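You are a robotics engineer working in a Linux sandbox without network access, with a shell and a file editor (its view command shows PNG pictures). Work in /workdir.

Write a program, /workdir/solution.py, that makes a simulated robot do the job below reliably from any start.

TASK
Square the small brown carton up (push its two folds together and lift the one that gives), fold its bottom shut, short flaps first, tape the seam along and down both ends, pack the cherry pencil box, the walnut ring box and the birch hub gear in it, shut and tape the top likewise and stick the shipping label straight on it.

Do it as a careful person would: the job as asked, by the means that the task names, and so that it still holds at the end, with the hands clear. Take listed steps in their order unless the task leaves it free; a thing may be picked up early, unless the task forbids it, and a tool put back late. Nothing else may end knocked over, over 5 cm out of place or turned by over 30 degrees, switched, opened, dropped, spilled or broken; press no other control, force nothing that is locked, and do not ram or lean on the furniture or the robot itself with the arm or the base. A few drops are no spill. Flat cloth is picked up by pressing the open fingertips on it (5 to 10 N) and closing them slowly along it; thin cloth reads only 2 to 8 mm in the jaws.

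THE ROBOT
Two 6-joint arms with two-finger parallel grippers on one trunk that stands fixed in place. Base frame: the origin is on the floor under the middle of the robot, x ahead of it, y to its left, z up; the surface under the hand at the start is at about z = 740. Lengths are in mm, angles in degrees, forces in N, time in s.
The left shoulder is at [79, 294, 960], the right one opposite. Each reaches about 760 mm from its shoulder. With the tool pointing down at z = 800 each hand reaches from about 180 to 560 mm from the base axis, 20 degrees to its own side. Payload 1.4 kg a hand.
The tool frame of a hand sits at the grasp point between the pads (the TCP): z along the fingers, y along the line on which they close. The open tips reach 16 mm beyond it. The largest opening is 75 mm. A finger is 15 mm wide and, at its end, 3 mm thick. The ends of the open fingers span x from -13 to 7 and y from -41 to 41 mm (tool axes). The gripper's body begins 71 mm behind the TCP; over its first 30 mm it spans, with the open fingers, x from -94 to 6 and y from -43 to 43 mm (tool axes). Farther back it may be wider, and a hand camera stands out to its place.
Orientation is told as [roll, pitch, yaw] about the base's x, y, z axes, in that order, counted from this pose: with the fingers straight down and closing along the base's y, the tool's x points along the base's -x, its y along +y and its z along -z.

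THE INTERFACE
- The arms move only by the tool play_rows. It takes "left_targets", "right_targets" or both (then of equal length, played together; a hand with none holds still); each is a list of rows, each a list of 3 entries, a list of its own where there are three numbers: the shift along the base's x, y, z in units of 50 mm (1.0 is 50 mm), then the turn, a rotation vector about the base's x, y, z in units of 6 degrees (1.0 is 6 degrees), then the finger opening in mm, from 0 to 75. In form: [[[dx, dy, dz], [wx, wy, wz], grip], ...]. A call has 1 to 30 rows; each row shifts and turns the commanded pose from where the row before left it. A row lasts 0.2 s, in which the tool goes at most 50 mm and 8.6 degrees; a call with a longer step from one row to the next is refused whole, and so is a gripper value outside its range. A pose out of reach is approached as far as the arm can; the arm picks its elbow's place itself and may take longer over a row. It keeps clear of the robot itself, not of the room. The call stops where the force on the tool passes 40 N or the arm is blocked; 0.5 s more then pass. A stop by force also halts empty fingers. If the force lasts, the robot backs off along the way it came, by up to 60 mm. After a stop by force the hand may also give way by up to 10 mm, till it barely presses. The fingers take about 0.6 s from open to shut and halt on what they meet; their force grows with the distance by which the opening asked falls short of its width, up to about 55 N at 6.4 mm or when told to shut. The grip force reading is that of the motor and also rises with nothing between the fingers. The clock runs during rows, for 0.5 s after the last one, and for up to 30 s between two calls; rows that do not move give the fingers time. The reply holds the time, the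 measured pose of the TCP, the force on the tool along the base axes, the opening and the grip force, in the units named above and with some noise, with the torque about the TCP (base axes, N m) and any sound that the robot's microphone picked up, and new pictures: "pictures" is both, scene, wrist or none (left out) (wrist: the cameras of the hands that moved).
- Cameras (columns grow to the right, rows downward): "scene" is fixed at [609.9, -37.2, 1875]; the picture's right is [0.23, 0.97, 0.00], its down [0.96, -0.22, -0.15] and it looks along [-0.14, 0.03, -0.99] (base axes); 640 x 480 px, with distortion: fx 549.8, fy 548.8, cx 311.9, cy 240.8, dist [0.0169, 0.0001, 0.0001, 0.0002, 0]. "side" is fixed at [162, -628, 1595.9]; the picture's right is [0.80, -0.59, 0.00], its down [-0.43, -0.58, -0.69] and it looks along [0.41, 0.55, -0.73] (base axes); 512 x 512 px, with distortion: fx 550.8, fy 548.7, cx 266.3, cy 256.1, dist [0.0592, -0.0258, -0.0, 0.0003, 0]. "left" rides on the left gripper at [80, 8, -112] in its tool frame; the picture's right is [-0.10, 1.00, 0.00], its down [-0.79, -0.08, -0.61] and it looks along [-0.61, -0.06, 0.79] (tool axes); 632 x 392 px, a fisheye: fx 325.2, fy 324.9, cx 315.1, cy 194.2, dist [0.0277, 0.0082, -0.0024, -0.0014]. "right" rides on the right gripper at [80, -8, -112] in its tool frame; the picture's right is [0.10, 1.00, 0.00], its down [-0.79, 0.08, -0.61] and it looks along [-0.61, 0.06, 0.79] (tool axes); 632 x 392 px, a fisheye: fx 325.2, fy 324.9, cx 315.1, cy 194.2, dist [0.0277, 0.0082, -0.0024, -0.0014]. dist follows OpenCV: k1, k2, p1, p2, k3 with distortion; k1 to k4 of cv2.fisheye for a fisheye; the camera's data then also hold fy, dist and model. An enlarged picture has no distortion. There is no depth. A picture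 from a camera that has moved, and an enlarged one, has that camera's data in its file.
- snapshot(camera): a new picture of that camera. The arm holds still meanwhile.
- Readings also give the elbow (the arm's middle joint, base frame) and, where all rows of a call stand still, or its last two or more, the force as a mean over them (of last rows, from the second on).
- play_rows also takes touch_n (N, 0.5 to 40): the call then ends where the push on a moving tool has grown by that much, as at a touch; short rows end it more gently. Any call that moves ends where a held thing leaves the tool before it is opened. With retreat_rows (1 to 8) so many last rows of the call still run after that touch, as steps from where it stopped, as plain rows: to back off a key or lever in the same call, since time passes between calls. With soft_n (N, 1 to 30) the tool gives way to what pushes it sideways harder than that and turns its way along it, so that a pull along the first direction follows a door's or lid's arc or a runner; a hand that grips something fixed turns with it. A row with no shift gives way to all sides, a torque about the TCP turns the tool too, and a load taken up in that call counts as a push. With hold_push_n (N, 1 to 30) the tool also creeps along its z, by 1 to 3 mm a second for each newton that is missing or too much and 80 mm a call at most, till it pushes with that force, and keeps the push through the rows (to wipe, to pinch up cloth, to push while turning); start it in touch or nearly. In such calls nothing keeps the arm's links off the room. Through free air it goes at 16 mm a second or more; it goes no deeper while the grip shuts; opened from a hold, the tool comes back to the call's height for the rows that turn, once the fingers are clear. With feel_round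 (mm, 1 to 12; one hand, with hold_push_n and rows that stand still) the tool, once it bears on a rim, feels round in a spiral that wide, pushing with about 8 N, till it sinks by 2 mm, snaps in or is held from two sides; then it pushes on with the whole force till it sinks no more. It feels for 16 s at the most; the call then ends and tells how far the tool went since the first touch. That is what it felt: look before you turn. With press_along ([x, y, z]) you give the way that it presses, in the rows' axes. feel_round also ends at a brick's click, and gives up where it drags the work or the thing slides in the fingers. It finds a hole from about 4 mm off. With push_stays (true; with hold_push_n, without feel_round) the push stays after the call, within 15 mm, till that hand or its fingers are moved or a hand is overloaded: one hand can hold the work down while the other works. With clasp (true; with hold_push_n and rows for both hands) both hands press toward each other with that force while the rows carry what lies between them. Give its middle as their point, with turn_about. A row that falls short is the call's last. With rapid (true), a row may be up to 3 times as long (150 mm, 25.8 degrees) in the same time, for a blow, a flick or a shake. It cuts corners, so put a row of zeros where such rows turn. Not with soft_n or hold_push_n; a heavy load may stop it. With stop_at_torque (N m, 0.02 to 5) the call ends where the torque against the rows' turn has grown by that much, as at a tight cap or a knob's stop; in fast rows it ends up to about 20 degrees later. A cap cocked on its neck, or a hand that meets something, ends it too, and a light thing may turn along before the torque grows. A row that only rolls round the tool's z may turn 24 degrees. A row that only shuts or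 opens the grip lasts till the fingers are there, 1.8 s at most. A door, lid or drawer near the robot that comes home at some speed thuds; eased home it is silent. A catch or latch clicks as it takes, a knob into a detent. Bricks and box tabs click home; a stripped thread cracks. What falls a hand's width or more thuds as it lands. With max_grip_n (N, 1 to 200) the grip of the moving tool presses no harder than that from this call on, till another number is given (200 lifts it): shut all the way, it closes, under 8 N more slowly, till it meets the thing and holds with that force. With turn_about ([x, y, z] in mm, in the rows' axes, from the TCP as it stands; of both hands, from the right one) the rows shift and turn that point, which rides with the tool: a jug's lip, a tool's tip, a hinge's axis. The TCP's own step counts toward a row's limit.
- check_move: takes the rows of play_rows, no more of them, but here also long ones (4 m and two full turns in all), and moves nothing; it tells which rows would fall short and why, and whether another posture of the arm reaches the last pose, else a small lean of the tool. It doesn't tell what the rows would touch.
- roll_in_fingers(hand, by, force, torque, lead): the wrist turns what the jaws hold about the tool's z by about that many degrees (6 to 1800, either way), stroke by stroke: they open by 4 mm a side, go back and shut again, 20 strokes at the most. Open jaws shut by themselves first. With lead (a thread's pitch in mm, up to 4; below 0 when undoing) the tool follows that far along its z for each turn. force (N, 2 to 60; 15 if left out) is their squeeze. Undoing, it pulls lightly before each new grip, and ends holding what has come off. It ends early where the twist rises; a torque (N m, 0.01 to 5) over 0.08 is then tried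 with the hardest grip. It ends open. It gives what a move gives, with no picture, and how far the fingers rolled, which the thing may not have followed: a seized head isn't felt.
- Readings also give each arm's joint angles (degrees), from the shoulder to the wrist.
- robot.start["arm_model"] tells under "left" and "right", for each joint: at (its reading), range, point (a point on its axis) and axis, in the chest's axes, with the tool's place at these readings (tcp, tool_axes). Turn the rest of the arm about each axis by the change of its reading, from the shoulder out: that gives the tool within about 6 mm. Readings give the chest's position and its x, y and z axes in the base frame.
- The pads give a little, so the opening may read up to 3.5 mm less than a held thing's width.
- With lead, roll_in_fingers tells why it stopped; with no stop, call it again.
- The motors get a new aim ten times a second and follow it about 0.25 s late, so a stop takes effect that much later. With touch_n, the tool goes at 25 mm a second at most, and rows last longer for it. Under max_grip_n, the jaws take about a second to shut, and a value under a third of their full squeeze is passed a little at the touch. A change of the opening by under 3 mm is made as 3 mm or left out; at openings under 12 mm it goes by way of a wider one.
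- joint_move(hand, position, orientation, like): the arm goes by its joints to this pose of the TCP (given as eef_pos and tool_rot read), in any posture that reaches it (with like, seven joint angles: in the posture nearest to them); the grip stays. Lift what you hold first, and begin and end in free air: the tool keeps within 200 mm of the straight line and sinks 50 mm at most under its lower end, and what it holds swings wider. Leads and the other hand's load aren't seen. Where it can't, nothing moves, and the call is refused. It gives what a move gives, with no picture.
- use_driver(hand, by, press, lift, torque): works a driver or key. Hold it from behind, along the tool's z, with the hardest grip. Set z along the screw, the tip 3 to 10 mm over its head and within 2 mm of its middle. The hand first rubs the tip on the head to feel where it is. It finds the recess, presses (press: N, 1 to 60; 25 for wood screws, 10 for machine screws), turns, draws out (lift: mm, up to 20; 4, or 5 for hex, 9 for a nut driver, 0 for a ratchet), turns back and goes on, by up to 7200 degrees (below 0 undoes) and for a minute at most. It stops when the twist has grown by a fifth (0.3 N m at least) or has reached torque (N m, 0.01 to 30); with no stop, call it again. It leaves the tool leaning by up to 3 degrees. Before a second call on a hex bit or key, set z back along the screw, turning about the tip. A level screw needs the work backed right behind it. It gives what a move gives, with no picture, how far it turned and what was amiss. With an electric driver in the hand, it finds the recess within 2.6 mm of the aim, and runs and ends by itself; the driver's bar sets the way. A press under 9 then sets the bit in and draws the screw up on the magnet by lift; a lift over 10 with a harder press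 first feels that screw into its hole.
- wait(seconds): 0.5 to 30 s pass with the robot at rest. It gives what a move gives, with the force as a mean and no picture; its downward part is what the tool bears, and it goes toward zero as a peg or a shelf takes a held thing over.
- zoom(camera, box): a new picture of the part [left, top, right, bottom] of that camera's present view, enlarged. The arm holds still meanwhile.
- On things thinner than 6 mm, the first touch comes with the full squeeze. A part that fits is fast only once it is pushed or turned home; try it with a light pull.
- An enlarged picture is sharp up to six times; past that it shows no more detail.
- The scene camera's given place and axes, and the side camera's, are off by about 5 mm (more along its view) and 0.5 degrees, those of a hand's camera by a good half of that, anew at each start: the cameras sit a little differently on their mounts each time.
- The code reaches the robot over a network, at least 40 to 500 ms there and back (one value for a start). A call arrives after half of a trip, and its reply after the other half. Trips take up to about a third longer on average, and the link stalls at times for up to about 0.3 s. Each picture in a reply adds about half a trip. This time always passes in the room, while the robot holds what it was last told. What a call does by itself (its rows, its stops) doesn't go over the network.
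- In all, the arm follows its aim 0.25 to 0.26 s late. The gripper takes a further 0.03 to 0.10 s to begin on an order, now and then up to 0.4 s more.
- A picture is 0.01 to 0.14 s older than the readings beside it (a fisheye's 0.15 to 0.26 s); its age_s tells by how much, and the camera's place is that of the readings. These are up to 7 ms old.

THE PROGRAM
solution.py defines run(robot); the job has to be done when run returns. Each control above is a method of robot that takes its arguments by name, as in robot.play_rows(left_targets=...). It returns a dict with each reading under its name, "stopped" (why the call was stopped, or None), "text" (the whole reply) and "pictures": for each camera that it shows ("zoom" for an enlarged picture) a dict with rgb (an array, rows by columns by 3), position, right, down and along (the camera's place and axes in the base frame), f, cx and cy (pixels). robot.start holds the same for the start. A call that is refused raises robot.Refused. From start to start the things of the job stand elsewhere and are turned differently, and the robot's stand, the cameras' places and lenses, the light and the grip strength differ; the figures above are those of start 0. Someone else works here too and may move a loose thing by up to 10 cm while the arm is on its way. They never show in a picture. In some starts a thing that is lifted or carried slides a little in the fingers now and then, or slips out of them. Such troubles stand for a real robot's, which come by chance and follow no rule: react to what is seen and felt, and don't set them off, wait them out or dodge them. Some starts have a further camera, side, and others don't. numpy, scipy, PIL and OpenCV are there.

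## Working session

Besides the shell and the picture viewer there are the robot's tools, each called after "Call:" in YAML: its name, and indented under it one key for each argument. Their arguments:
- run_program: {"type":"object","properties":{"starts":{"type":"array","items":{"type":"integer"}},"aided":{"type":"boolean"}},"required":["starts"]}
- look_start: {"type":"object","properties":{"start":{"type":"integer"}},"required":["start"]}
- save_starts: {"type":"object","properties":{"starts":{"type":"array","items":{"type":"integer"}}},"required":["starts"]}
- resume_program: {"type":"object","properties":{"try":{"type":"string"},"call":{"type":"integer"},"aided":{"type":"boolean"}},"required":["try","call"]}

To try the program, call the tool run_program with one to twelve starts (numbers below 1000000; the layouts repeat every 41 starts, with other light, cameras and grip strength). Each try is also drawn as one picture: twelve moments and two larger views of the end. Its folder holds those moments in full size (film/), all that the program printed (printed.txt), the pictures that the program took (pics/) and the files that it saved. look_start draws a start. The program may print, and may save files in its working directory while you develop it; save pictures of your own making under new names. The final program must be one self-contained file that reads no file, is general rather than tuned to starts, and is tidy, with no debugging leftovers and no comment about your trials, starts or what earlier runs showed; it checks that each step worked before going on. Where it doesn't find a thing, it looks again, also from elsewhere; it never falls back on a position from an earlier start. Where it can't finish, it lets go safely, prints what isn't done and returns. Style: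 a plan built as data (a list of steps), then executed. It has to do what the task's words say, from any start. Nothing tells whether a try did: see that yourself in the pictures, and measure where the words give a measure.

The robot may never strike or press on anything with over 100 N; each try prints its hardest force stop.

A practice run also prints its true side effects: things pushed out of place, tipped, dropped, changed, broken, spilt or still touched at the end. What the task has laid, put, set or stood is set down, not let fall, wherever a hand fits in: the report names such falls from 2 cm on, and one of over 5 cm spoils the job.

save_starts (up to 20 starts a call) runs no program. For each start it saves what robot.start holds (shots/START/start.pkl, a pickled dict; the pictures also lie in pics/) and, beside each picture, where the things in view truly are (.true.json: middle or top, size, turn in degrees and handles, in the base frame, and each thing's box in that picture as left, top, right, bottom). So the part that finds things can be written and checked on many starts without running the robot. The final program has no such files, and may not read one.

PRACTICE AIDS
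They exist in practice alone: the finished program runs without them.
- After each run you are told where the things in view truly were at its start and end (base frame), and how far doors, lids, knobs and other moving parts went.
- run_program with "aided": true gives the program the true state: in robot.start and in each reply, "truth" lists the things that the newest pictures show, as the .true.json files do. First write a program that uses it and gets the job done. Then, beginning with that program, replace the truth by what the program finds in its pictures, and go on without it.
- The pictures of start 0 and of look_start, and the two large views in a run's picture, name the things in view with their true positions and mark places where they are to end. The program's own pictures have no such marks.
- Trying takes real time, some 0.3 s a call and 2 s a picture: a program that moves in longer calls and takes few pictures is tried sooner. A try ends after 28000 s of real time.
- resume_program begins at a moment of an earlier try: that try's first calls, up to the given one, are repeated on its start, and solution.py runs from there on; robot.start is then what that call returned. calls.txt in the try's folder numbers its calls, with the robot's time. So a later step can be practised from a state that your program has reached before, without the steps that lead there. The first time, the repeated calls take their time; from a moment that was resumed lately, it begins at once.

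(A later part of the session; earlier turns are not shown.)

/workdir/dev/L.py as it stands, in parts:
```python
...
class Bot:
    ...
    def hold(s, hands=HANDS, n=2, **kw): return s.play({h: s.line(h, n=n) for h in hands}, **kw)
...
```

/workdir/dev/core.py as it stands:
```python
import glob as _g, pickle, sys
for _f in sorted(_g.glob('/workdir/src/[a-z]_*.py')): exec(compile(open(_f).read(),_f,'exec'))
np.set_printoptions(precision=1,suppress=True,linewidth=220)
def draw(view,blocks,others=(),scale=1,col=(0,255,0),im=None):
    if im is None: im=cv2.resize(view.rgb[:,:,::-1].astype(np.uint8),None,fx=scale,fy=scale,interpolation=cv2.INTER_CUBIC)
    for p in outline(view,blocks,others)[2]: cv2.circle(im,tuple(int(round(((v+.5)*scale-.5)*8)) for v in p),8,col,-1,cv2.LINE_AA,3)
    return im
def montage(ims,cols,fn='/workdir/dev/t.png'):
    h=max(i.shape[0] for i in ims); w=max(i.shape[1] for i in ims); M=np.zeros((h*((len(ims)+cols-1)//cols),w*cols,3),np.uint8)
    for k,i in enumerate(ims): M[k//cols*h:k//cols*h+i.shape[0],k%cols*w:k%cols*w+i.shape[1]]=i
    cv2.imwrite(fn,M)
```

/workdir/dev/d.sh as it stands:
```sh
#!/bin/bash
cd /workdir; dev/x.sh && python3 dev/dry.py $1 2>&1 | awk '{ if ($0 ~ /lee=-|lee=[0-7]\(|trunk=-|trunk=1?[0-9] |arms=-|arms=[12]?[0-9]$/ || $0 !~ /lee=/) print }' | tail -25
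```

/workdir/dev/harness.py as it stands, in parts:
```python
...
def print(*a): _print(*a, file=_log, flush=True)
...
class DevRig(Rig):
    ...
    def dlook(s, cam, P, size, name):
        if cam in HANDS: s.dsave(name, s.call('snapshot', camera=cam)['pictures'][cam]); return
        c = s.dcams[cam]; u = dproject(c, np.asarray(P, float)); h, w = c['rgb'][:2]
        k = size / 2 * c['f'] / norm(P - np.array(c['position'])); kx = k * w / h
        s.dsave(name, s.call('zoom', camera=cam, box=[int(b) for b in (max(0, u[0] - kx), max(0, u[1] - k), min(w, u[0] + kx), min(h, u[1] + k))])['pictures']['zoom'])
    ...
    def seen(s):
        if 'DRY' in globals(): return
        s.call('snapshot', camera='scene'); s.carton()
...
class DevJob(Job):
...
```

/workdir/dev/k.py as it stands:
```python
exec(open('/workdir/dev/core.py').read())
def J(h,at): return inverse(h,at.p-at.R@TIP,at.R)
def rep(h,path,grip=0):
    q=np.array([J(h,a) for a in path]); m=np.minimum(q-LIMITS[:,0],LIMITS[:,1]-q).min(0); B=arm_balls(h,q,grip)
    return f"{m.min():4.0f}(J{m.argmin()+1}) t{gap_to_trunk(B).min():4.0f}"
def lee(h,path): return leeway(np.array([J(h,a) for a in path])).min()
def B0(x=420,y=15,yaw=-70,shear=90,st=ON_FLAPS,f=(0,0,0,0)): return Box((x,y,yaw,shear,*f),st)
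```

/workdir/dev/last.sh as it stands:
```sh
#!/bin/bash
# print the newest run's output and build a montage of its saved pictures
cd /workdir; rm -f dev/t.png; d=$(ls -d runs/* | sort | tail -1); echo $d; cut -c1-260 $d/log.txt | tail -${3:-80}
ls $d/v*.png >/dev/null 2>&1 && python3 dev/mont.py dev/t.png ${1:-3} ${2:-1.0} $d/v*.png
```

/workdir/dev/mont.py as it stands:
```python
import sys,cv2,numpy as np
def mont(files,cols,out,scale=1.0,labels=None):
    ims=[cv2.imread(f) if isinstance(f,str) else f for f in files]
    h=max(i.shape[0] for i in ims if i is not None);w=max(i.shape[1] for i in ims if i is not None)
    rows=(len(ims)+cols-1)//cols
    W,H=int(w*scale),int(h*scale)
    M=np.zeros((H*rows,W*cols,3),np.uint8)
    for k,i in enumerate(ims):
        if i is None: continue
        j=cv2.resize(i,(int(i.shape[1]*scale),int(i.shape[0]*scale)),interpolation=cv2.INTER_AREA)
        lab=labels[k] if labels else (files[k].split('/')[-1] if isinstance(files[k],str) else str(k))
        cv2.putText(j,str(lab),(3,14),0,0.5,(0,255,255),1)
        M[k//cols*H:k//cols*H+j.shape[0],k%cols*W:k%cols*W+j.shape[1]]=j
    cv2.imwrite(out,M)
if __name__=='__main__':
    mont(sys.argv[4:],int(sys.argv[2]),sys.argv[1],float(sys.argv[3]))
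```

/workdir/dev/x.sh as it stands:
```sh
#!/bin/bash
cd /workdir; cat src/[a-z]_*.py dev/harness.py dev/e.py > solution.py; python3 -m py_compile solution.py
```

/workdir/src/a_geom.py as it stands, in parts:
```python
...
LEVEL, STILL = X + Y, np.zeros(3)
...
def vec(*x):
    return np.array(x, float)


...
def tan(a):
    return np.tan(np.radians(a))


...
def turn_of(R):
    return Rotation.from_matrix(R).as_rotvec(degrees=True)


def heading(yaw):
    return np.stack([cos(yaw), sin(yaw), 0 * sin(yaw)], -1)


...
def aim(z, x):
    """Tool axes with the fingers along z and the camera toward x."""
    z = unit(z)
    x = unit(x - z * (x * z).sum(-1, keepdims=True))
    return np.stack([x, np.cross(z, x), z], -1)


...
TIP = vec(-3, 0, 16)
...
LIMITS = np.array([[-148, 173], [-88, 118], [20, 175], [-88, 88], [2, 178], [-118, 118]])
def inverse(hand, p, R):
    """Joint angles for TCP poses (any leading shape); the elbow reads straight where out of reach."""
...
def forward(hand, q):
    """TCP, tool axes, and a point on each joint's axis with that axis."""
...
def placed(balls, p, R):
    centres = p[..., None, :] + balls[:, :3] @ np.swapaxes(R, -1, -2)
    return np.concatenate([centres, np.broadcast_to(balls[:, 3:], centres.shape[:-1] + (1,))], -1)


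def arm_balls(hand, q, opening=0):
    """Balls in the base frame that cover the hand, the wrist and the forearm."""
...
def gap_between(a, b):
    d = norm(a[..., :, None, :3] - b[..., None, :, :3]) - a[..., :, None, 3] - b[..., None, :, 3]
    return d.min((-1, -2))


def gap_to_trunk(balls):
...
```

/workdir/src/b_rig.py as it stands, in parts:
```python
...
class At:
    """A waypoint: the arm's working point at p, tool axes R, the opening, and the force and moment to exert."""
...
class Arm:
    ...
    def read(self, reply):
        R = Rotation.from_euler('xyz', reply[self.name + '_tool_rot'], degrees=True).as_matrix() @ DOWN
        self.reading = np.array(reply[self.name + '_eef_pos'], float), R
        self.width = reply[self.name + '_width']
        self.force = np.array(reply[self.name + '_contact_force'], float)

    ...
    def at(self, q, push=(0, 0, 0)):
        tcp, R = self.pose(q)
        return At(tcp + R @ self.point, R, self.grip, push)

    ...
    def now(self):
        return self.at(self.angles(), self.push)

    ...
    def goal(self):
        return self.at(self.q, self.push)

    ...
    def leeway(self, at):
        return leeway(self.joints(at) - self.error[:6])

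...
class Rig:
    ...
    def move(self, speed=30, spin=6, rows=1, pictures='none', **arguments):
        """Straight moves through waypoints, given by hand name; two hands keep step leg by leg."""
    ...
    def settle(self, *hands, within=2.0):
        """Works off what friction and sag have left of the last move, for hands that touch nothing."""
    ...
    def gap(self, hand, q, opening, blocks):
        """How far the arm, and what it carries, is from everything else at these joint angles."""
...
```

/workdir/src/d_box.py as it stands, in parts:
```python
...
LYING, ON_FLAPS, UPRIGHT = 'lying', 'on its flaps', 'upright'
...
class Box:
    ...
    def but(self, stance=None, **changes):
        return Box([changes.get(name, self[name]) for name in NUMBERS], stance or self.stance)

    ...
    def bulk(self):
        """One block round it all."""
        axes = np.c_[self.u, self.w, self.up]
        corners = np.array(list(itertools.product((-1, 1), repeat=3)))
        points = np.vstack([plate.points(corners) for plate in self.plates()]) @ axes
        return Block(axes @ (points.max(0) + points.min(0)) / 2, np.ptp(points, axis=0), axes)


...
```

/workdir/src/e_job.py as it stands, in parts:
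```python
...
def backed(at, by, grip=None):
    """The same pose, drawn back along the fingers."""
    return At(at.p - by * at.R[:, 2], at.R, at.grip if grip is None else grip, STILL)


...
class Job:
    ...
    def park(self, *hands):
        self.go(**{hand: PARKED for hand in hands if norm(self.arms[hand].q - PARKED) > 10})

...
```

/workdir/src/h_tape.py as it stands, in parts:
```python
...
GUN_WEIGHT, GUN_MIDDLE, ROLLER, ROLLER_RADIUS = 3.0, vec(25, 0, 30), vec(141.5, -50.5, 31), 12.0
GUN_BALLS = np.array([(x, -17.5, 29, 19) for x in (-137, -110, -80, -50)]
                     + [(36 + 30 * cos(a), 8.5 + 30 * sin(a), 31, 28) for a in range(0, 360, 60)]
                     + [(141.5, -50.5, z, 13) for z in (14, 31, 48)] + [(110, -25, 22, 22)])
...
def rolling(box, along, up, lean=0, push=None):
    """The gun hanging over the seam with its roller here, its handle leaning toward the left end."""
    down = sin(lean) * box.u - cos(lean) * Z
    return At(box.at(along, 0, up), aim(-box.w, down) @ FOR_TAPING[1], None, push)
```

```bash
cd /workdir; dev/last.sh 3 1.0
```

```text
runs/050_start22
[157] pre t=278.4
    r p=[ 463.6 -118.7  867.1] e=[0.4 4.7 2.1] er=[ 1.  -0.2  0.2] F=[-3.  -1.1 -5.2] w=22.0 q=[ 18  -5 124 -14  80  -5]
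[ 0.2 -0.8  0.8 -2.3 -0.1  0. ]
   [159] >> ['heard: rip'] None
[159] press t=281.5
    l p=[379.   29.2 925.9] e=[ 2.2 -5.   2.8] er=[-0.9 -0.5  0.3] F=[ 0.2  1.  22.9] w=25.7 q=[ 35   5 115  25  74 -21]
    r p=[ 461.4 -115.8  865.4] e=[ 7.8 -9.9  0.4] er=[-1.  -1.2 -1.5] F=[ 5.6 -5.9 -5.3] w=22.0 q=[ 21  -6 125 -14  83  -4]
    C [329.0, -31.0, 866.0] yaw -61.0 tilt 90 bbf=90 fbf=90 lbf=90 rbf=90 btf=-1 ltf=-1 bw=89 lw=91 rw=91
   [161] >> ['heard: rip'] None
[161] up1 t=283.6
    l p=[379.   29.3 925.8] e=[ 2.2 -4.9  2.7] er=[-0.9 -0.5  0.3] F=[ 1.   1.8 22.7] w=25.7 q=[ 35   5 115  25  74 -21]
    r p=[ 467.8 -109.7  899.7] e=[14.2 -3.8  7.7] er=[ 0.1 -3.2 -0.5] F=[ 3.4 -4.4 -8.3] w=22.0 q=[ 21  -7 120  -7  83  -4]
    C [329.0, -31.0, 866.0] yaw -61.0 tilt 90 bbf=90 fbf=90 lbf=90 rbf=90 btf=-1 ltf=-1 bw=89 lw=91 rw=91
[163] up2 t=285.5
    l p=[379.3  29.2 925.9] e=[ 2.4 -5.   2.8] er=[-0.9 -0.6  0.4] F=[ 0.8  0.5 20.6] w=25.7 q=[ 35   5 115  25  74 -21]
    r p=[418.7 -40.7 932.8] e=[-34.9  65.2  17.8] er=[9.1 2.4 7.9] F=[ 0.6  0.9 -6.4] w=22.0 q=[ 21  -8 115  -2  83  -4]
    C [330.0, -31.0, 866.0] yaw -61.0 tilt 90 bbf=90 fbf=90 lbf=90 rbf=90 btf=-1 ltf=-1 bw=89 lw=91 rw=91
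[165] edge t=287.9
    l p=[379.4  29.2 925.8] e=[ 2.5 -5.   2.7] er=[-1.  -0.6  0.4] F=[ 1.7  1.1 20.8] w=25.7 q=[ 35   5 115  25  74 -21]
    r p=[410.  -57.4 927.3] e=[-36.8  36.3  -3.7] er=[6.  5.6 3.6] F=[0.  0.1 1. ] w=22.0 q=[ 24  -8 112   2  86  -3]
    C [330.0, -31.0, 866.0] yaw -61.0 tilt 90 bbf=90 fbf=90 lbf=90 rbf=90 btf=-1 ltf=-1 bw=89 lw=91 rw=91
   [167] >> ['heard: snap, rip, rip'] None
[167] top t=291.4
    l p=[379.6  29.4 925.8] e=[ 2.8 -4.8  2.7] er=[-0.9 -0.7  0.4] F=[ 0.7 -0.5 21.2] w=25.7 q=[ 35   5 115  25  74 -21]
    r p=[400.   -8.5 929.7] e=[-7.7 14.2 -0.8] er=[2.4 0.9 1.6] F=[-1.3 -3.5  5. ] w=22.0 q=[ 39  -7 111   2 100   1]
    C [330.0, -31.0, 866.0] yaw -61.0 tilt 90 bbf=90 fbf=90 lbf=91 rbf=90 btf=-1 ltf=-1 bw=89 lw=91 rw=91
```

View /workdir/dev/t.png

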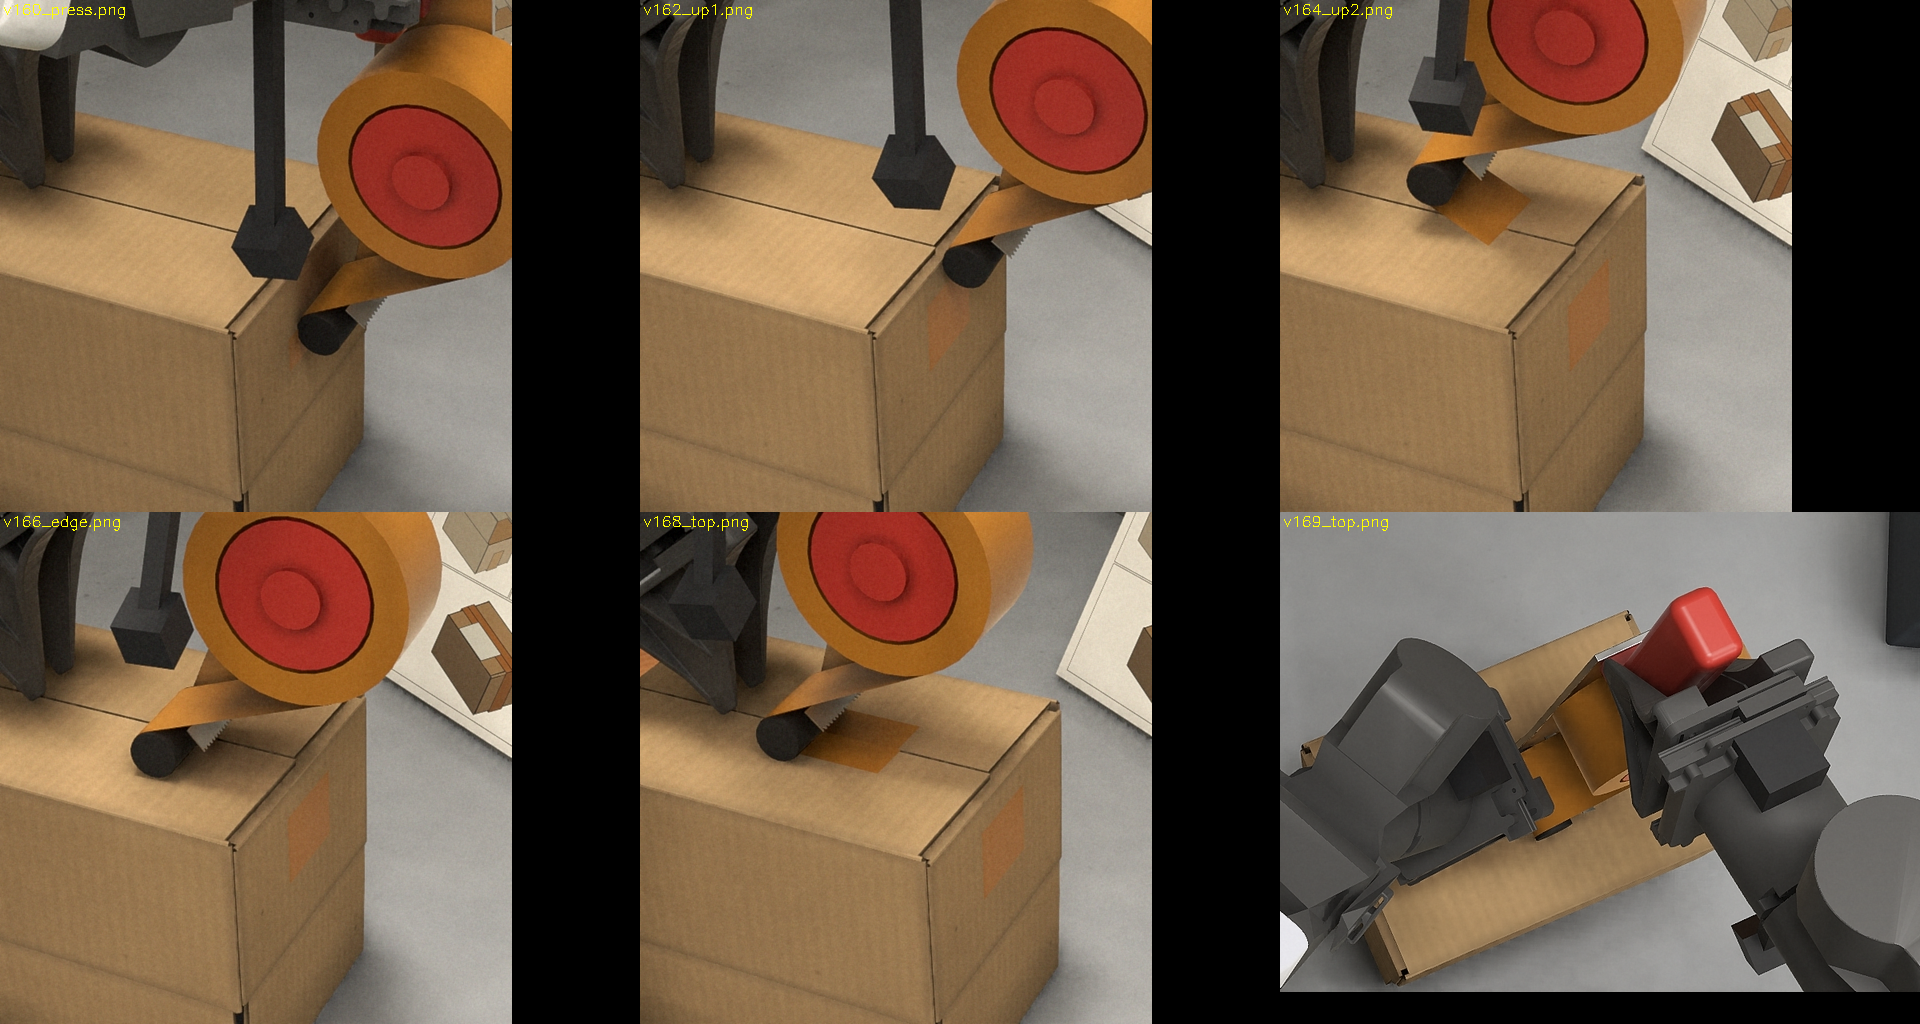

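```bash
cd /workdir
cat > dev/s8.py <<'EOF'
exec(open('/workdir/dev/k.py').read())
def G(hold): return (ROLLER-hold[0])@hold[1]+TIP, np.c_[(GUN_BALLS[:,:3]-hold[0])@hold[1]+TIP,GUN_BALLS[:,3]]
def tape(b,pts,tau):
    global FOR_TAPING
    FOR_TAPING=vec(-47,-17.5,9),aim(tan(tau)*X-Z,X)
    pt,cg=G(FOR_TAPING); P=[rolling(b,*p) for p in pts]; q=np.array([inverse(RIGHT,a.p-a.R@pt,a.R) for a in P]); B=np.concatenate([arm_balls(RIGHT,q,22),placed(cg,*forward(RIGHT,q)[:2])],1)
    m=np.minimum(q-LIMITS[:,0],LIMITS[:,1]-q).min(0); cb=b.but(left=90,right=90,near=90,far=90).bulk()
    return np.r_[m.min(),m.argmin()+1,gap_to_trunk(B).min(),cb.gap(arm_balls(RIGHT,q,22)).min()]
for tau in (0,15,25):
 print('tau',tau)
 for yaw in (-85,-75,-65,-55):
  for x in (390,430,470):
    o=[]
    for y in (-110,-70,-30,15):
        r=np.array([tape(B0(x,y,yaw,90,st),[(-100,13,50),(-125,0,50),(-125,-52,50),(-128,-55,25)],tau) for st in (ON_FLAPS,UPRIGHT)])
        o.append('%3.0f(J%d) t%3.0f/%3.0f c%3.0f'%(r[:,0].min(),r[r[:,0].argmin(),1],r[0,2],r[1,2],r[:,3].min()))
    print(yaw,x,' | '.join(o))
EOF
python3 dev/s8.py
```

```text
tau 0
-85 390  21(J5) t105/ 69 c 47 |  19(J5) t 79/ 69 c 47 |  18(J5) t 59/ 55 c 47 |  -8(J3) t 45/ 40 c 47
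-85 430  25(J5) t134/ 79 c 47 |  24(J5) t112/ 80 c 47 |  22(J5) t 95/ 81 c 47 | -12(J3) t 81/ 75 c 47
-85 470  29(J5) t146/ 98 c 47 |  28(J5) t147/ 99 c 47 |  19(J3) t129/100 c 47 | -17(J3) t114/ 78 c 47
-75 390  24(J4) t109/ 62 c 47 |  26(J5) t 76/ 62 c 47 |  25(J5) t 45/ 41 c 47 |  24(J5) t 19/ 13 c 47
-75 430  26(J4) t131/ 68 c 47 |  30(J4) t101/ 68 c 47 |  29(J5) t 75/ 68 c 47 |  28(J5) t 53/ 49 c 47
-75 470  28(J4) t140/ 77 c 47 |  32(J4) t130/ 78 c 47 |  33(J5) t108/ 79 c 47 |  25(J3) t 90/ 80 c 47
-65 390  17(J4) t 81/ 43 c 47 |  23(J4) t 87/ 43 c 47 |  28(J4) t 61/ 43 c 47 |  31(J5) t 23/ 17 c 47
-65 430  18(J4) t113/ 67 c 47 |  24(J4) t113/ 67 c 47 |  29(J4) t 81/ 67 c 47 |  35(J4) t 47/ 42 c 47
-65 470  20(J4) t126/ 68 c 47 |  26(J4) t135/ 68 c 47 |  31(J4) t106/ 69 c 47 |  37(J4) t 77/ 69 c 47
-55 390  10(J4) t 61/ 31 c 47 |  15(J4) t 58/ 31 c 47 |  21(J4) t 62/ 31 c 47 |  28(J4) t 32/ 25 c 47
-55 430  11(J4) t 94/ 63 c 47 |  16(J4) t 90/ 63 c 47 |  22(J4) t 89/ 63 c 47 |  29(J4) t 64/ 58 c 47
-55 470  12(J4) t106/ 67 c 47 |  18(J4) t122/ 67 c 47 |  23(J4) t120/ 67 c 47 |  30(J4) t 91/ 67 c 47
tau 15
-85 390  13(J5) t100/ 80 c 89 | -10(J3) t 81/ 68 c 89 | -26(J3) t 93/ 57 c 89 | -46(J3) t113/ 74 c 89
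-85 430  16(J5) t132/114 c 89 | -10(J3) t116/105 c 89 | -26(J3) t122/ 94 c 89 | -45(J3) t129/101 c 89
-85 470  20(J5) t147/150 c 89 | -14(J3) t149/139 c 89 | -29(J3) t145/112 c 89 | -47(J3) t141/110 c 89
-75 390  17(J5) t 89/ 58 c 89 |  16(J5) t 61/ 46 c 89 |  16(J3) t 39/ 22 c 89 | -20(J3) t 40/  6 c 89
-75 430  22(J5) t114/ 87 c 89 |  20(J5) t 90/ 77 c 89 |  12(J3) t 71/ 57 c 89 | -20(J3) t 72/ 44 c 89
-75 470  26(J5) t141/122 c 89 |  24(J5) t122/111 c 89 |  -7(J3) t106/ 95 c 89 | -23(J3) t109/ 81 c 89
-65 390  22(J5) t 88/ 46 c 89 |  22(J5) t 71/ 46 c 89 |  21(J5) t 39/ 22 c 89 |  21(J5) t  9/-14 c 89
-65 430  27(J5) t114/ 68 c 89 |  26(J5) t 90/ 68 c 89 |  25(J5) t 61/ 46 c 89 |  24(J5) t 36/ 18 c 89
-65 470  32(J5) t135/ 99 c 89 |  31(J5) t114/ 99 c 89 |  29(J5) t 89/ 77 c 89 |  19(J3) t 68/ 54 c 89
-55 390  28(J5) t 53/ 43 c 89 |  27(J5) t 58/ 43 c 89 |  27(J5) t 54/ 42 c 89 |  27(J5) t 31/ 13 c 89
-55 430  34(J5) t 85/ 56 c 89 |  33(J5) t 90/ 56 c 89 |  32(J5) t 81/ 56 c 89 |  31(J5) t 45/ 28 c 89
-55 470  39(J5) t118/ 83 c 89 |  38(J5) t119/ 83 c 89 |  37(J5) t100/ 83 c 89 |  35(J5) t 67/ 53 c 89
tau 25
-85 390 -25(J3) t131/ 89 c116 | -42(J3) t127/102 c116 | -61(J3) t117/111 c116 | -84(J4) t105/111 c138
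-85 430 -24(J3) t150/117 c116 | -41(J3) t144/127 c116 | -59(J3) t138/130 c116 | -81(J3) t117/126 c147
-85 470 -25(J3) t153/134 c116 | -41(J3) t160/130 c116 | -59(J3) t153/127 c116 | -81(J3) t131/125 c163
-75 390  16(J5) t 86/ 65 c116 | -15(J3) t 65/ 40 c116 | -31(J3) t101/ 35 c116 | -51(J3) t 98/ 78 c116
-75 430  19(J5) t113/ 90 c116 | -14(J3) t 94/ 75 c116 | -30(J3) t116/ 66 c116 | -49(J3) t115/ 92 c116
-75 470  21(J3) t144/121 c116 | -15(J3) t128/111 c116 | -30(J3) t137/102 c116 | -49(J3) t131/117 c116
-65 390  20(J5) t 89/ 61 c116 |  19(J5) t 61/ 37 c116 |   0(J3) t 34/  5 c116 | -23(J3) t 45/-22 c116
-65 430  23(J5) t110/ 73 c116 |  22(J5) t 82/ 61 c116 |   8(J3) t 59/ 35 c116 | -21(J3) t 62/ 14 c116
-65 470  27(J5) t133/ 98 c116 |  26(J5) t108/ 90 c116 |   3(J3) t 89/ 69 c116 | -22(J3) t 91/ 53 c116
-55 390  24(J5) t 61/ 61 c116 |  23(J5) t 67/ 61 c116 |  23(J5) t 54/ 30 c116 |  23(J5) t 21/-12 c116
-55 430  28(J5) t 93/ 64 c116 |  27(J5) t 92/ 64 c116 |  27(J5) t 68/ 45 c116 |  26(J5) t 37/  8 c116
-55 470  33(J5) t122/ 83 c116 |  32(J5) t114/ 83 c116 |  31(J5) t 88/ 68 c116 |  26(J3) t 61/ 37 c116
```

```bash
cd /workdir; cat > dev/s9.py <<'EOF'
exec(open('/workdir/dev/k.py').read())
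def G(hold): return (ROLLER-hold[0])@hold[1]+TIP, np.c_[(GUN_BALLS[:,:3]-hold[0])@hold[1]+TIP,GUN_BALLS[:,3]]
def gb(b,pts,tau):
    global FOR_TAPING
    FOR_TAPING=vec(-47,-17.5,9),aim(tan(tau)*X-Z,X)
    pt,cg=G(FOR_TAPING); P=[rolling(b,*p) for p in pts]; q=np.array([inverse(RIGHT,a.p-a.R@pt,a.R) for a in P]); B=np.concatenate([arm_balls(RIGHT,q,22),placed(cg,*forward(RIGHT,q)[:2])],1)
    return B.reshape(-1,4),leeway(q).min(),gap_to_trunk(B).min()
rs=np.random.default_rng(0)
def best(b,tau,pts,n=6000):
    RB,l,t=gb(b,pts,tau)
    def ev(v):
        p=b.at()+v[:,:1]*b.u+v[:,1:2]*b.w+3*Z; z=tan(v[:,2:3])*b.u+tan(v[:,3:4])*b.w-Z; R=aim(z,heading(b.yaw+180+v[:,4])); q=inverse(LEFT,p-R@TIP,R)
        g=np.full(len(v),-999.); ok=leeway(q)>10; g[ok]=gap_between(arm_balls(LEFT,q[ok],0),RB); return g,q
    lo,hi=vec(-95,-60,-45,-45,-120),vec(95,68,55,45,120); v=rs.uniform(lo,hi,(n//4,5)); g,q=ev(v)
    for s in (.12,.05,.02):
        v=np.clip(v[np.argsort(-g)[:20]].repeat(20,0)+rs.normal(size=(400,5))*s*(hi-lo),lo,hi); g,q=ev(v)
    k=g.argmax(); return f"gap {g[k]:4.0f} hold {v[k].round()} lee {l:.0f} trunk {t:.0f}"
END=[(-100,13,30),(-120,9,45),(-125,0,51),(-125,-52,51),(-128,-55,30)]
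for x,y,yaw in ((391,4,-61),(430,-30,-65),(430,-70,-65),(430,-70,-80),(430,-110,-75),(400,-70,-70),(430,-30,-55)):
  for tau in (3,15):
    print(x,y,yaw,tau,*[best(B0(x,y,yaw,90,st),tau,END) for st in (ON_FLAPS,UPRIGHT)],sep=' | ')
EOF
python3 dev/s9.py
```

```text
391 | 4 | -61 | 3 | gap   -1 hold [-93.  65.  34. -15.  30.] lee 31 trunk 35 | gap   28 hold [-91.  68.  43. -38.  51.] lee 31 trunk 28
391 | 4 | -61 | 15 | gap   -1 hold [-95.  68.  36. -17.  24.] lee 23 trunk 17 | gap   28 hold [-95.  67.  44. -40.  33.] lee 23 trunk -2
430 | -30 | -65 | 3 | gap   -7 hold [-95.  44.  32. -16.  11.] lee 33 trunk 72 | gap   11 hold [-95.  68.  43. -25.   8.] lee 33 trunk 67
430 | -30 | -65 | 15 | gap  -15 hold [-92.  66.  55. -30.  42.] lee 25 trunk 57 | gap   11 hold [-95.  66.  41. -22.  30.] lee 25 trunk 43
430 | -70 | -65 | 3 | gap   -6 hold [-95.  68.  54. -29.  73.] lee 34 trunk 104 | gap   11 hold [-95.  66.  37. -32. -41.] lee 30 trunk 72
430 | -70 | -65 | 15 | gap  -13 hold [-95.  58.  29. -11.  27.] lee 26 trunk 85 | gap   11 hold [-95.  65.  39. -28. -16.] lee 26 trunk 66
430 | -70 | -80 | 3 | gap  -21 hold [-91.  37.  55. -15. 100.] lee 24 trunk 98 | gap   -4 hold [-95.  68.  48. -16.  -8.] lee 24 trunk 81
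430 | -70 | -80 | 15 | gap  -26 hold [-95.  29.  55. -21.  28.] lee 17 trunk 97 | gap  -16 hold [-95.  25.  45. -21.   9.] lee 17 trunk 86
430 | -110 | -75 | 3 | gap  -16 hold [-94.  67.  41.  -5.  -1.] lee 29 trunk 123 | gap   -3 hold [-95.  68.  44.  -9.  -0.] lee 29 trunk 76
430 | -110 | -75 | 15 | gap  -21 hold [-95.  63.  54. -27.  42.] lee 21 trunk 110 | gap   -9 hold [-90.  62.  37.  -6.  36.] lee 21 trunk 86
400 | -70 | -70 | 3 | gap   -6 hold [-92.  49.  33. -19.  -2.] lee 27 trunk 79 | gap   11 hold [-95.  65.  42. -26.   8.] lee 27 trunk 57
400 | -70 | -70 | 15 | gap  -14 hold [-95.  68.  55. -34.   6.] lee 20 trunk 63 | gap    9 hold [-95.  44.  43. -32.   2.] lee 20 trunk 50
430 | -30 | -55 | 3 | gap   15 hold [-95.  65.  49. -45. 118.] lee 41 trunk 83 | gap   33 hold [-95.  68.  48. -45.  59.] lee 27 trunk 58
430 | -30 | -55 | 15 | gap   12 hold [-90.  61.  48. -45. 119.] lee 31 trunk 77 | gap   32 hold [-95.  67.  49. -38.  -6.] lee 31 trunk 54
```

```bash
cd /workdir; cat > dev/e.py <<'EOF'
def exp(robot):
    j = DevJob(robot, ('049_start22', 153)); b=j.rig; B=j.box; u=B.u; R=j.right
    def where(n): p=R.now.p-B.at(); print(f'[{b.n}]',n,np.array([p@u,p@B.w,p[2]]),'er',turn_of(R.now.R@R.goal.R.T)@np.c_[u,B.w,Z],'F',R.force@np.c_[u,B.w,Z])
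    def see(n,al=90,up=-10): where(n); b.dlook('side', B.at(al,0,up), 260, n)
    def go(*pts,v=5,**k): j.move(v,right=[rolling(B,*p) for p in pts],**k)
    go((165,-52,0),v=15); b.settle(RIGHT); where('pre')
    for a in (140,132,125,118): go((a,-52,0)); where(a)
    d=(R.now.p-B.at())@u-125; R.point=R.point-d*(u@R.now.R); print('d',d)
    go((112,-52,0)); where('w'); go((112,-25,0),(112,-8,0)); see('up')
    go((111,9,0)); where('c1'); go((103,5,0),(93,-2,0)); see('c2')
    go((75,-2,0)); where('top'); go((75,22,0),(62,22,0)); see('lift',70); go((62,-2,0),(45,-2,0)); see('land',70)
    j.move(rows=3,right=rolling(B,30,13.5,0,-12*Z)); where('pressing')
    j.move(rows=3,left=At(push=STILL)); j.move(15,left=backed(j.left.goal,70)); b.seen(); j.park(LEFT)
    go((-90,13.5,0,-7*Z),v=10); see('end',-40); b.seen()
    go((-105,0,0,STILL),(-115,0,0),(-135,8,0),(-165,5,0)); see('air',-120); b.seen()
    go((-175,-20,-5)); see('air2',-120); go((-180,-35,-15)); see('air3',-120);  go((-185,-45,-25)); see('air4',-120); b.seen(); go((-230,60,0),v=15); see('off',-120); b.dlook('scene',B.at(),350,'all')
EOF
dev/d.sh
```

```text
(no output)
```

Call:
resume_program:
  try: "049_start22"
  call: 153
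  aided: true

```text
start 22: the program ran to its end; ended at 326 s after 40 calls; force stops 0; side effects: order gun is still touched; picture: runs/051_start22/film.png
truly, at the start (base frame, mm): small brown carton middle [445.0, 52.0, 742.0], turned -90.0 degrees; cherry pencil box middle [417.0, 385.0, 757.0], turned -13.0 degrees; small brown carton inside top [400.0, 52.0, 818.0], turned -90.0 degrees; walnut ring box middle [461.0, 268.0, 760.0], turned 17.0 degrees; birch hub gear middle [591.0, 228.0, 754.0], turned -50.0 degrees; shipping label middle [590.0, -333.0, 815.0], turned -90.0 degrees; small brown carton back bottom flap middle [356.0, -98.0, 751.0], turned to 0.0 degrees (shut 90.0, open 0.0); small brown carton right bottom flap middle [360.0, -133.0, 744.0], turned to -0.0 degrees (shut 90.0, open 0.0); small brown carton front bottom flap middle [356.0, 52.0, 742.0], turned to 0.0 degrees (shut 90.0, open 0.0); small brown carton back wall middle [445.0, -98.0, 751.0], turned to 178.0 degrees (shut 90.0, open 0.0); small brown carton left bottom flap middle [360.0, 87.0, 748.0], turned to 0.0 degrees (shut 90.0, open 0.0); small brown carton right wall middle [445.0, -133.0, 744.0], turned to 2.0 degrees (shut 90.0, open 0.0); small brown carton left wall middle [445.0, 87.0, 748.0], turned to 2.0 degrees (shut 90.0, open 0.0); small brown carton back top flap middle [534.0, -98.0, 751.0], turned to 0.0 degrees (shut 90.0, open 0.0); small brown carton right top flap middle [530.0, -133.0, 744.0], turned to -0.0 degrees (shut 90.0, open 0.0); small brown carton front top flap middle [534.0, 52.0, 742.0], turned to 0.0 degrees (shut 90.0, open 0.0)
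truly, at the end (base frame, mm): small brown carton middle [331.0, -31.0, 866.0], turned -61.0 degrees; cherry pencil box middle [417.0, 385.0, 757.0], turned -13.0 degrees; small brown carton inside top [398.0, 6.0, 911.0], turned -61.0 degrees; walnut ring box middle [461.0, 268.0, 760.0], turned 17.0 degrees; birch hub gear middle [591.0, 228.0, 754.0], turned -50.0 degrees; shipping label middle [590.0, -333.0, 815.0], turned -90.0 degrees; red tape gun middle [306.0, 166.0, 1130.0], turned 52.0 degrees; small brown carton left bottom flap middle [362.0, 72.0, 913.0], turned to 90.1 degrees (shut 90.0, open 0.0); small brown carton left wall middle [344.0, 105.0, 866.0], turned to 90.6 degrees (shut 90.0, open 0.0); small brown carton back bottom flap middle [431.0, 27.0, 917.0], turned to 90.3 degrees (shut 90.0, open 0.0); small brown carton front bottom flap middle [364.0, -12.0, 917.0], turned to 90.3 degrees (shut 90.0, open 0.0); small brown carton back wall middle [464.0, 45.0, 866.0], turned to 89.4 degrees (shut 90.0, open 0.0); small brown carton left top flap middle [343.0, 106.0, 782.0], turned to -1.1 degrees (shut 90.0, open 0.0); small brown carton right bottom flap middle [433.0, -58.0, 913.0], turned to 90.0 degrees (shut 90.0, open 0.0); small brown carton back top flap middle [464.0, 45.0, 778.0], turned to -0.1 degrees (shut 90.0, open 0.0); small brown carton right wall middle [452.0, -91.0, 866.0], turned to 90.6 degrees (shut 90.0, open 0.0)
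truly, parts that move: small brown carton back bottom flap turns from 90 (shut) to 0 (open) degrees: 0 at the start, 0 to 90.3 on the way, 90.3 at the end; small brown carton right bottom flap turns from 90 (shut) to 0 (open) degrees: -0 at the start, -0 to 90.1 on the way, 90 at the end; small brown carton front bottom flap turns from 90 (shut) to 0 (open) degrees: 0 at the start, 0 to 90.4 on the way, 90.3 at the end; small brown carton back wall turns from 90 (shut) to 0 (open) degrees: 178 at the start, 89.4 to 178 on the way, 89.4 at the end; small brown carton left bottom flap turns from 90 (shut) to 0 (open) degrees: 0 at the start, 0 to 90.5 on the way, 90.1 at the end; small brown carton right wall turns from 90 (shut) to 0 (open) degrees: 2 at the start, 2 to 90.6 on the way, 90.6 at the end; small brown carton left wall turns from 90 (shut) to 0 (open) degrees: 2 at the start, 2 to 90.6 on the way, 90.6 at the end; small brown carton back top flap turns from 90 (shut) to 0 (open) degrees: 0 at the start, -1.1 to 0 on the way, -0.1 at the end
```

```bash
cd /workdir; dev/last.sh 4 0.9
```

```text
runs/051_start22
[157] pre [165.1   2.1 -50.3] er [ 0.5 -0.1  0.2] F [ 1.6  4.6 -5. ]
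[158] 140 [141.4  -0.2 -52.9] er [ 0.1 -0.7  0.3] F [ 1.5  4.8 -3.6]
[159] 132 [134.7   0.5 -50. ] er [ 0.4 -0.8  0.2] F [ 2.6  5.5 -3.4]
[160] 125 [127.9  -3.1 -56.3] er [-0.4 -0.9  0.1] F [ 0.5  3.4 -3.4]
[161] 118 [127.4  -0.8 -52.7] er [ 0.1 -1.3 -0.7] F [ 1.6  4.  -3.4]
d 2.374467219825206
[162] w [125.9  -0.6 -53.1] er [-0.1 -1.7 -1.6] F [ 2.7 -0.9 -3.4]
[163] up [124.1   5.6  -7.1] er [ 1.7 -2.  -0.9] F [ 0.9  0.8 -6.1]
[165] c1 [112.6   1.7   5.7] er [ 0.8 -0.8  0.6] F [ 0.8 -1.6 -6.9]
   [166] >> ['heard: rip'] None
[166] c2 [95.2  2.6  0.1] er [ 0.6 -0.7  0.2] F [ 2.1  3.  -1.4]
[168] top [78.4  2.1  0.4] er [ 0.6 -0.9  0.2] F [ 1.4  4.7 -0.6]
[169] lift [63.2  1.3 17.9] er [ 0.4 -0.6  0.4] F [ 0.6 -1.7 -6.8]
   [171] >> ['heard: rip'] None
[171] land [47.9  2.   0.3] er [ 0.7 -0.7  0.3] F [ 0.8 -2.5 -3.9]
   [173] >> ['heard: rip'] None
[173] pressing [32.7  9.5 14.4] er [ 1.6 -0.1 -1. ] F [ 1.2 -0.5  5.1]
    C [329.0, -31.0, 866.0] yaw -61.0 tilt 90 bbf=90 fbf=90 lbf=90 rbf=90 btf=-1 ltf=-1 bw=89 lw=91 rw=91
   [178] >> ['heard: rip, rip, rip'] None
[178] end [-80.5   2.3  12.6] er [ 0.8 -2.1  0.1] F [ 2.9 -3.4  0.9]
    C [330.0, -31.0, 866.0] yaw -61.0 tilt 90 bbf=90 fbf=90 lbf=90 rbf=90 btf=-1 ltf=-1 bw=89 lw=91 rw=91
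[181] air [-165.1   -1.     3.5] er [ 0.7 -0.3  0.2] F [ 3.6 -4.1 -6.9]
    C [330.0, -31.0, 866.0] yaw -61.0 tilt 90 bbf=90 fbf=90 lbf=90 rbf=90 btf=-1 ltf=-1 bw=89 lw=91 rw=91
[184] air2 [-172.7   -2.7  -22.1] er [ 0.2 -0.9  0.3] F [-4.4  4.  -2. ]
[186] air3 [-173.9   -1.1  -36.1] er [ 0.3 -1.2 -0. ] F [-2.7  4.  -2.3]
   [188] >> ['heard: snap'] None
[188] air4 [-184.4   13.6  -21.5] er [ 3.9  0.4 -0.4] F [-1.7  3.4 -1.9]
    C [331.0, -31.0, 866.0] yaw -61.0 tilt 90 bbf=90 fbf=90 lbf=90 rbf=90 btf=-0 ltf=-1 bw=89 lw=91 rw=91
[191] off [-245.9    3.1   70.7] er [2.1 2.6 0.9] F [ 5.2 -4.7 -7. ]
```

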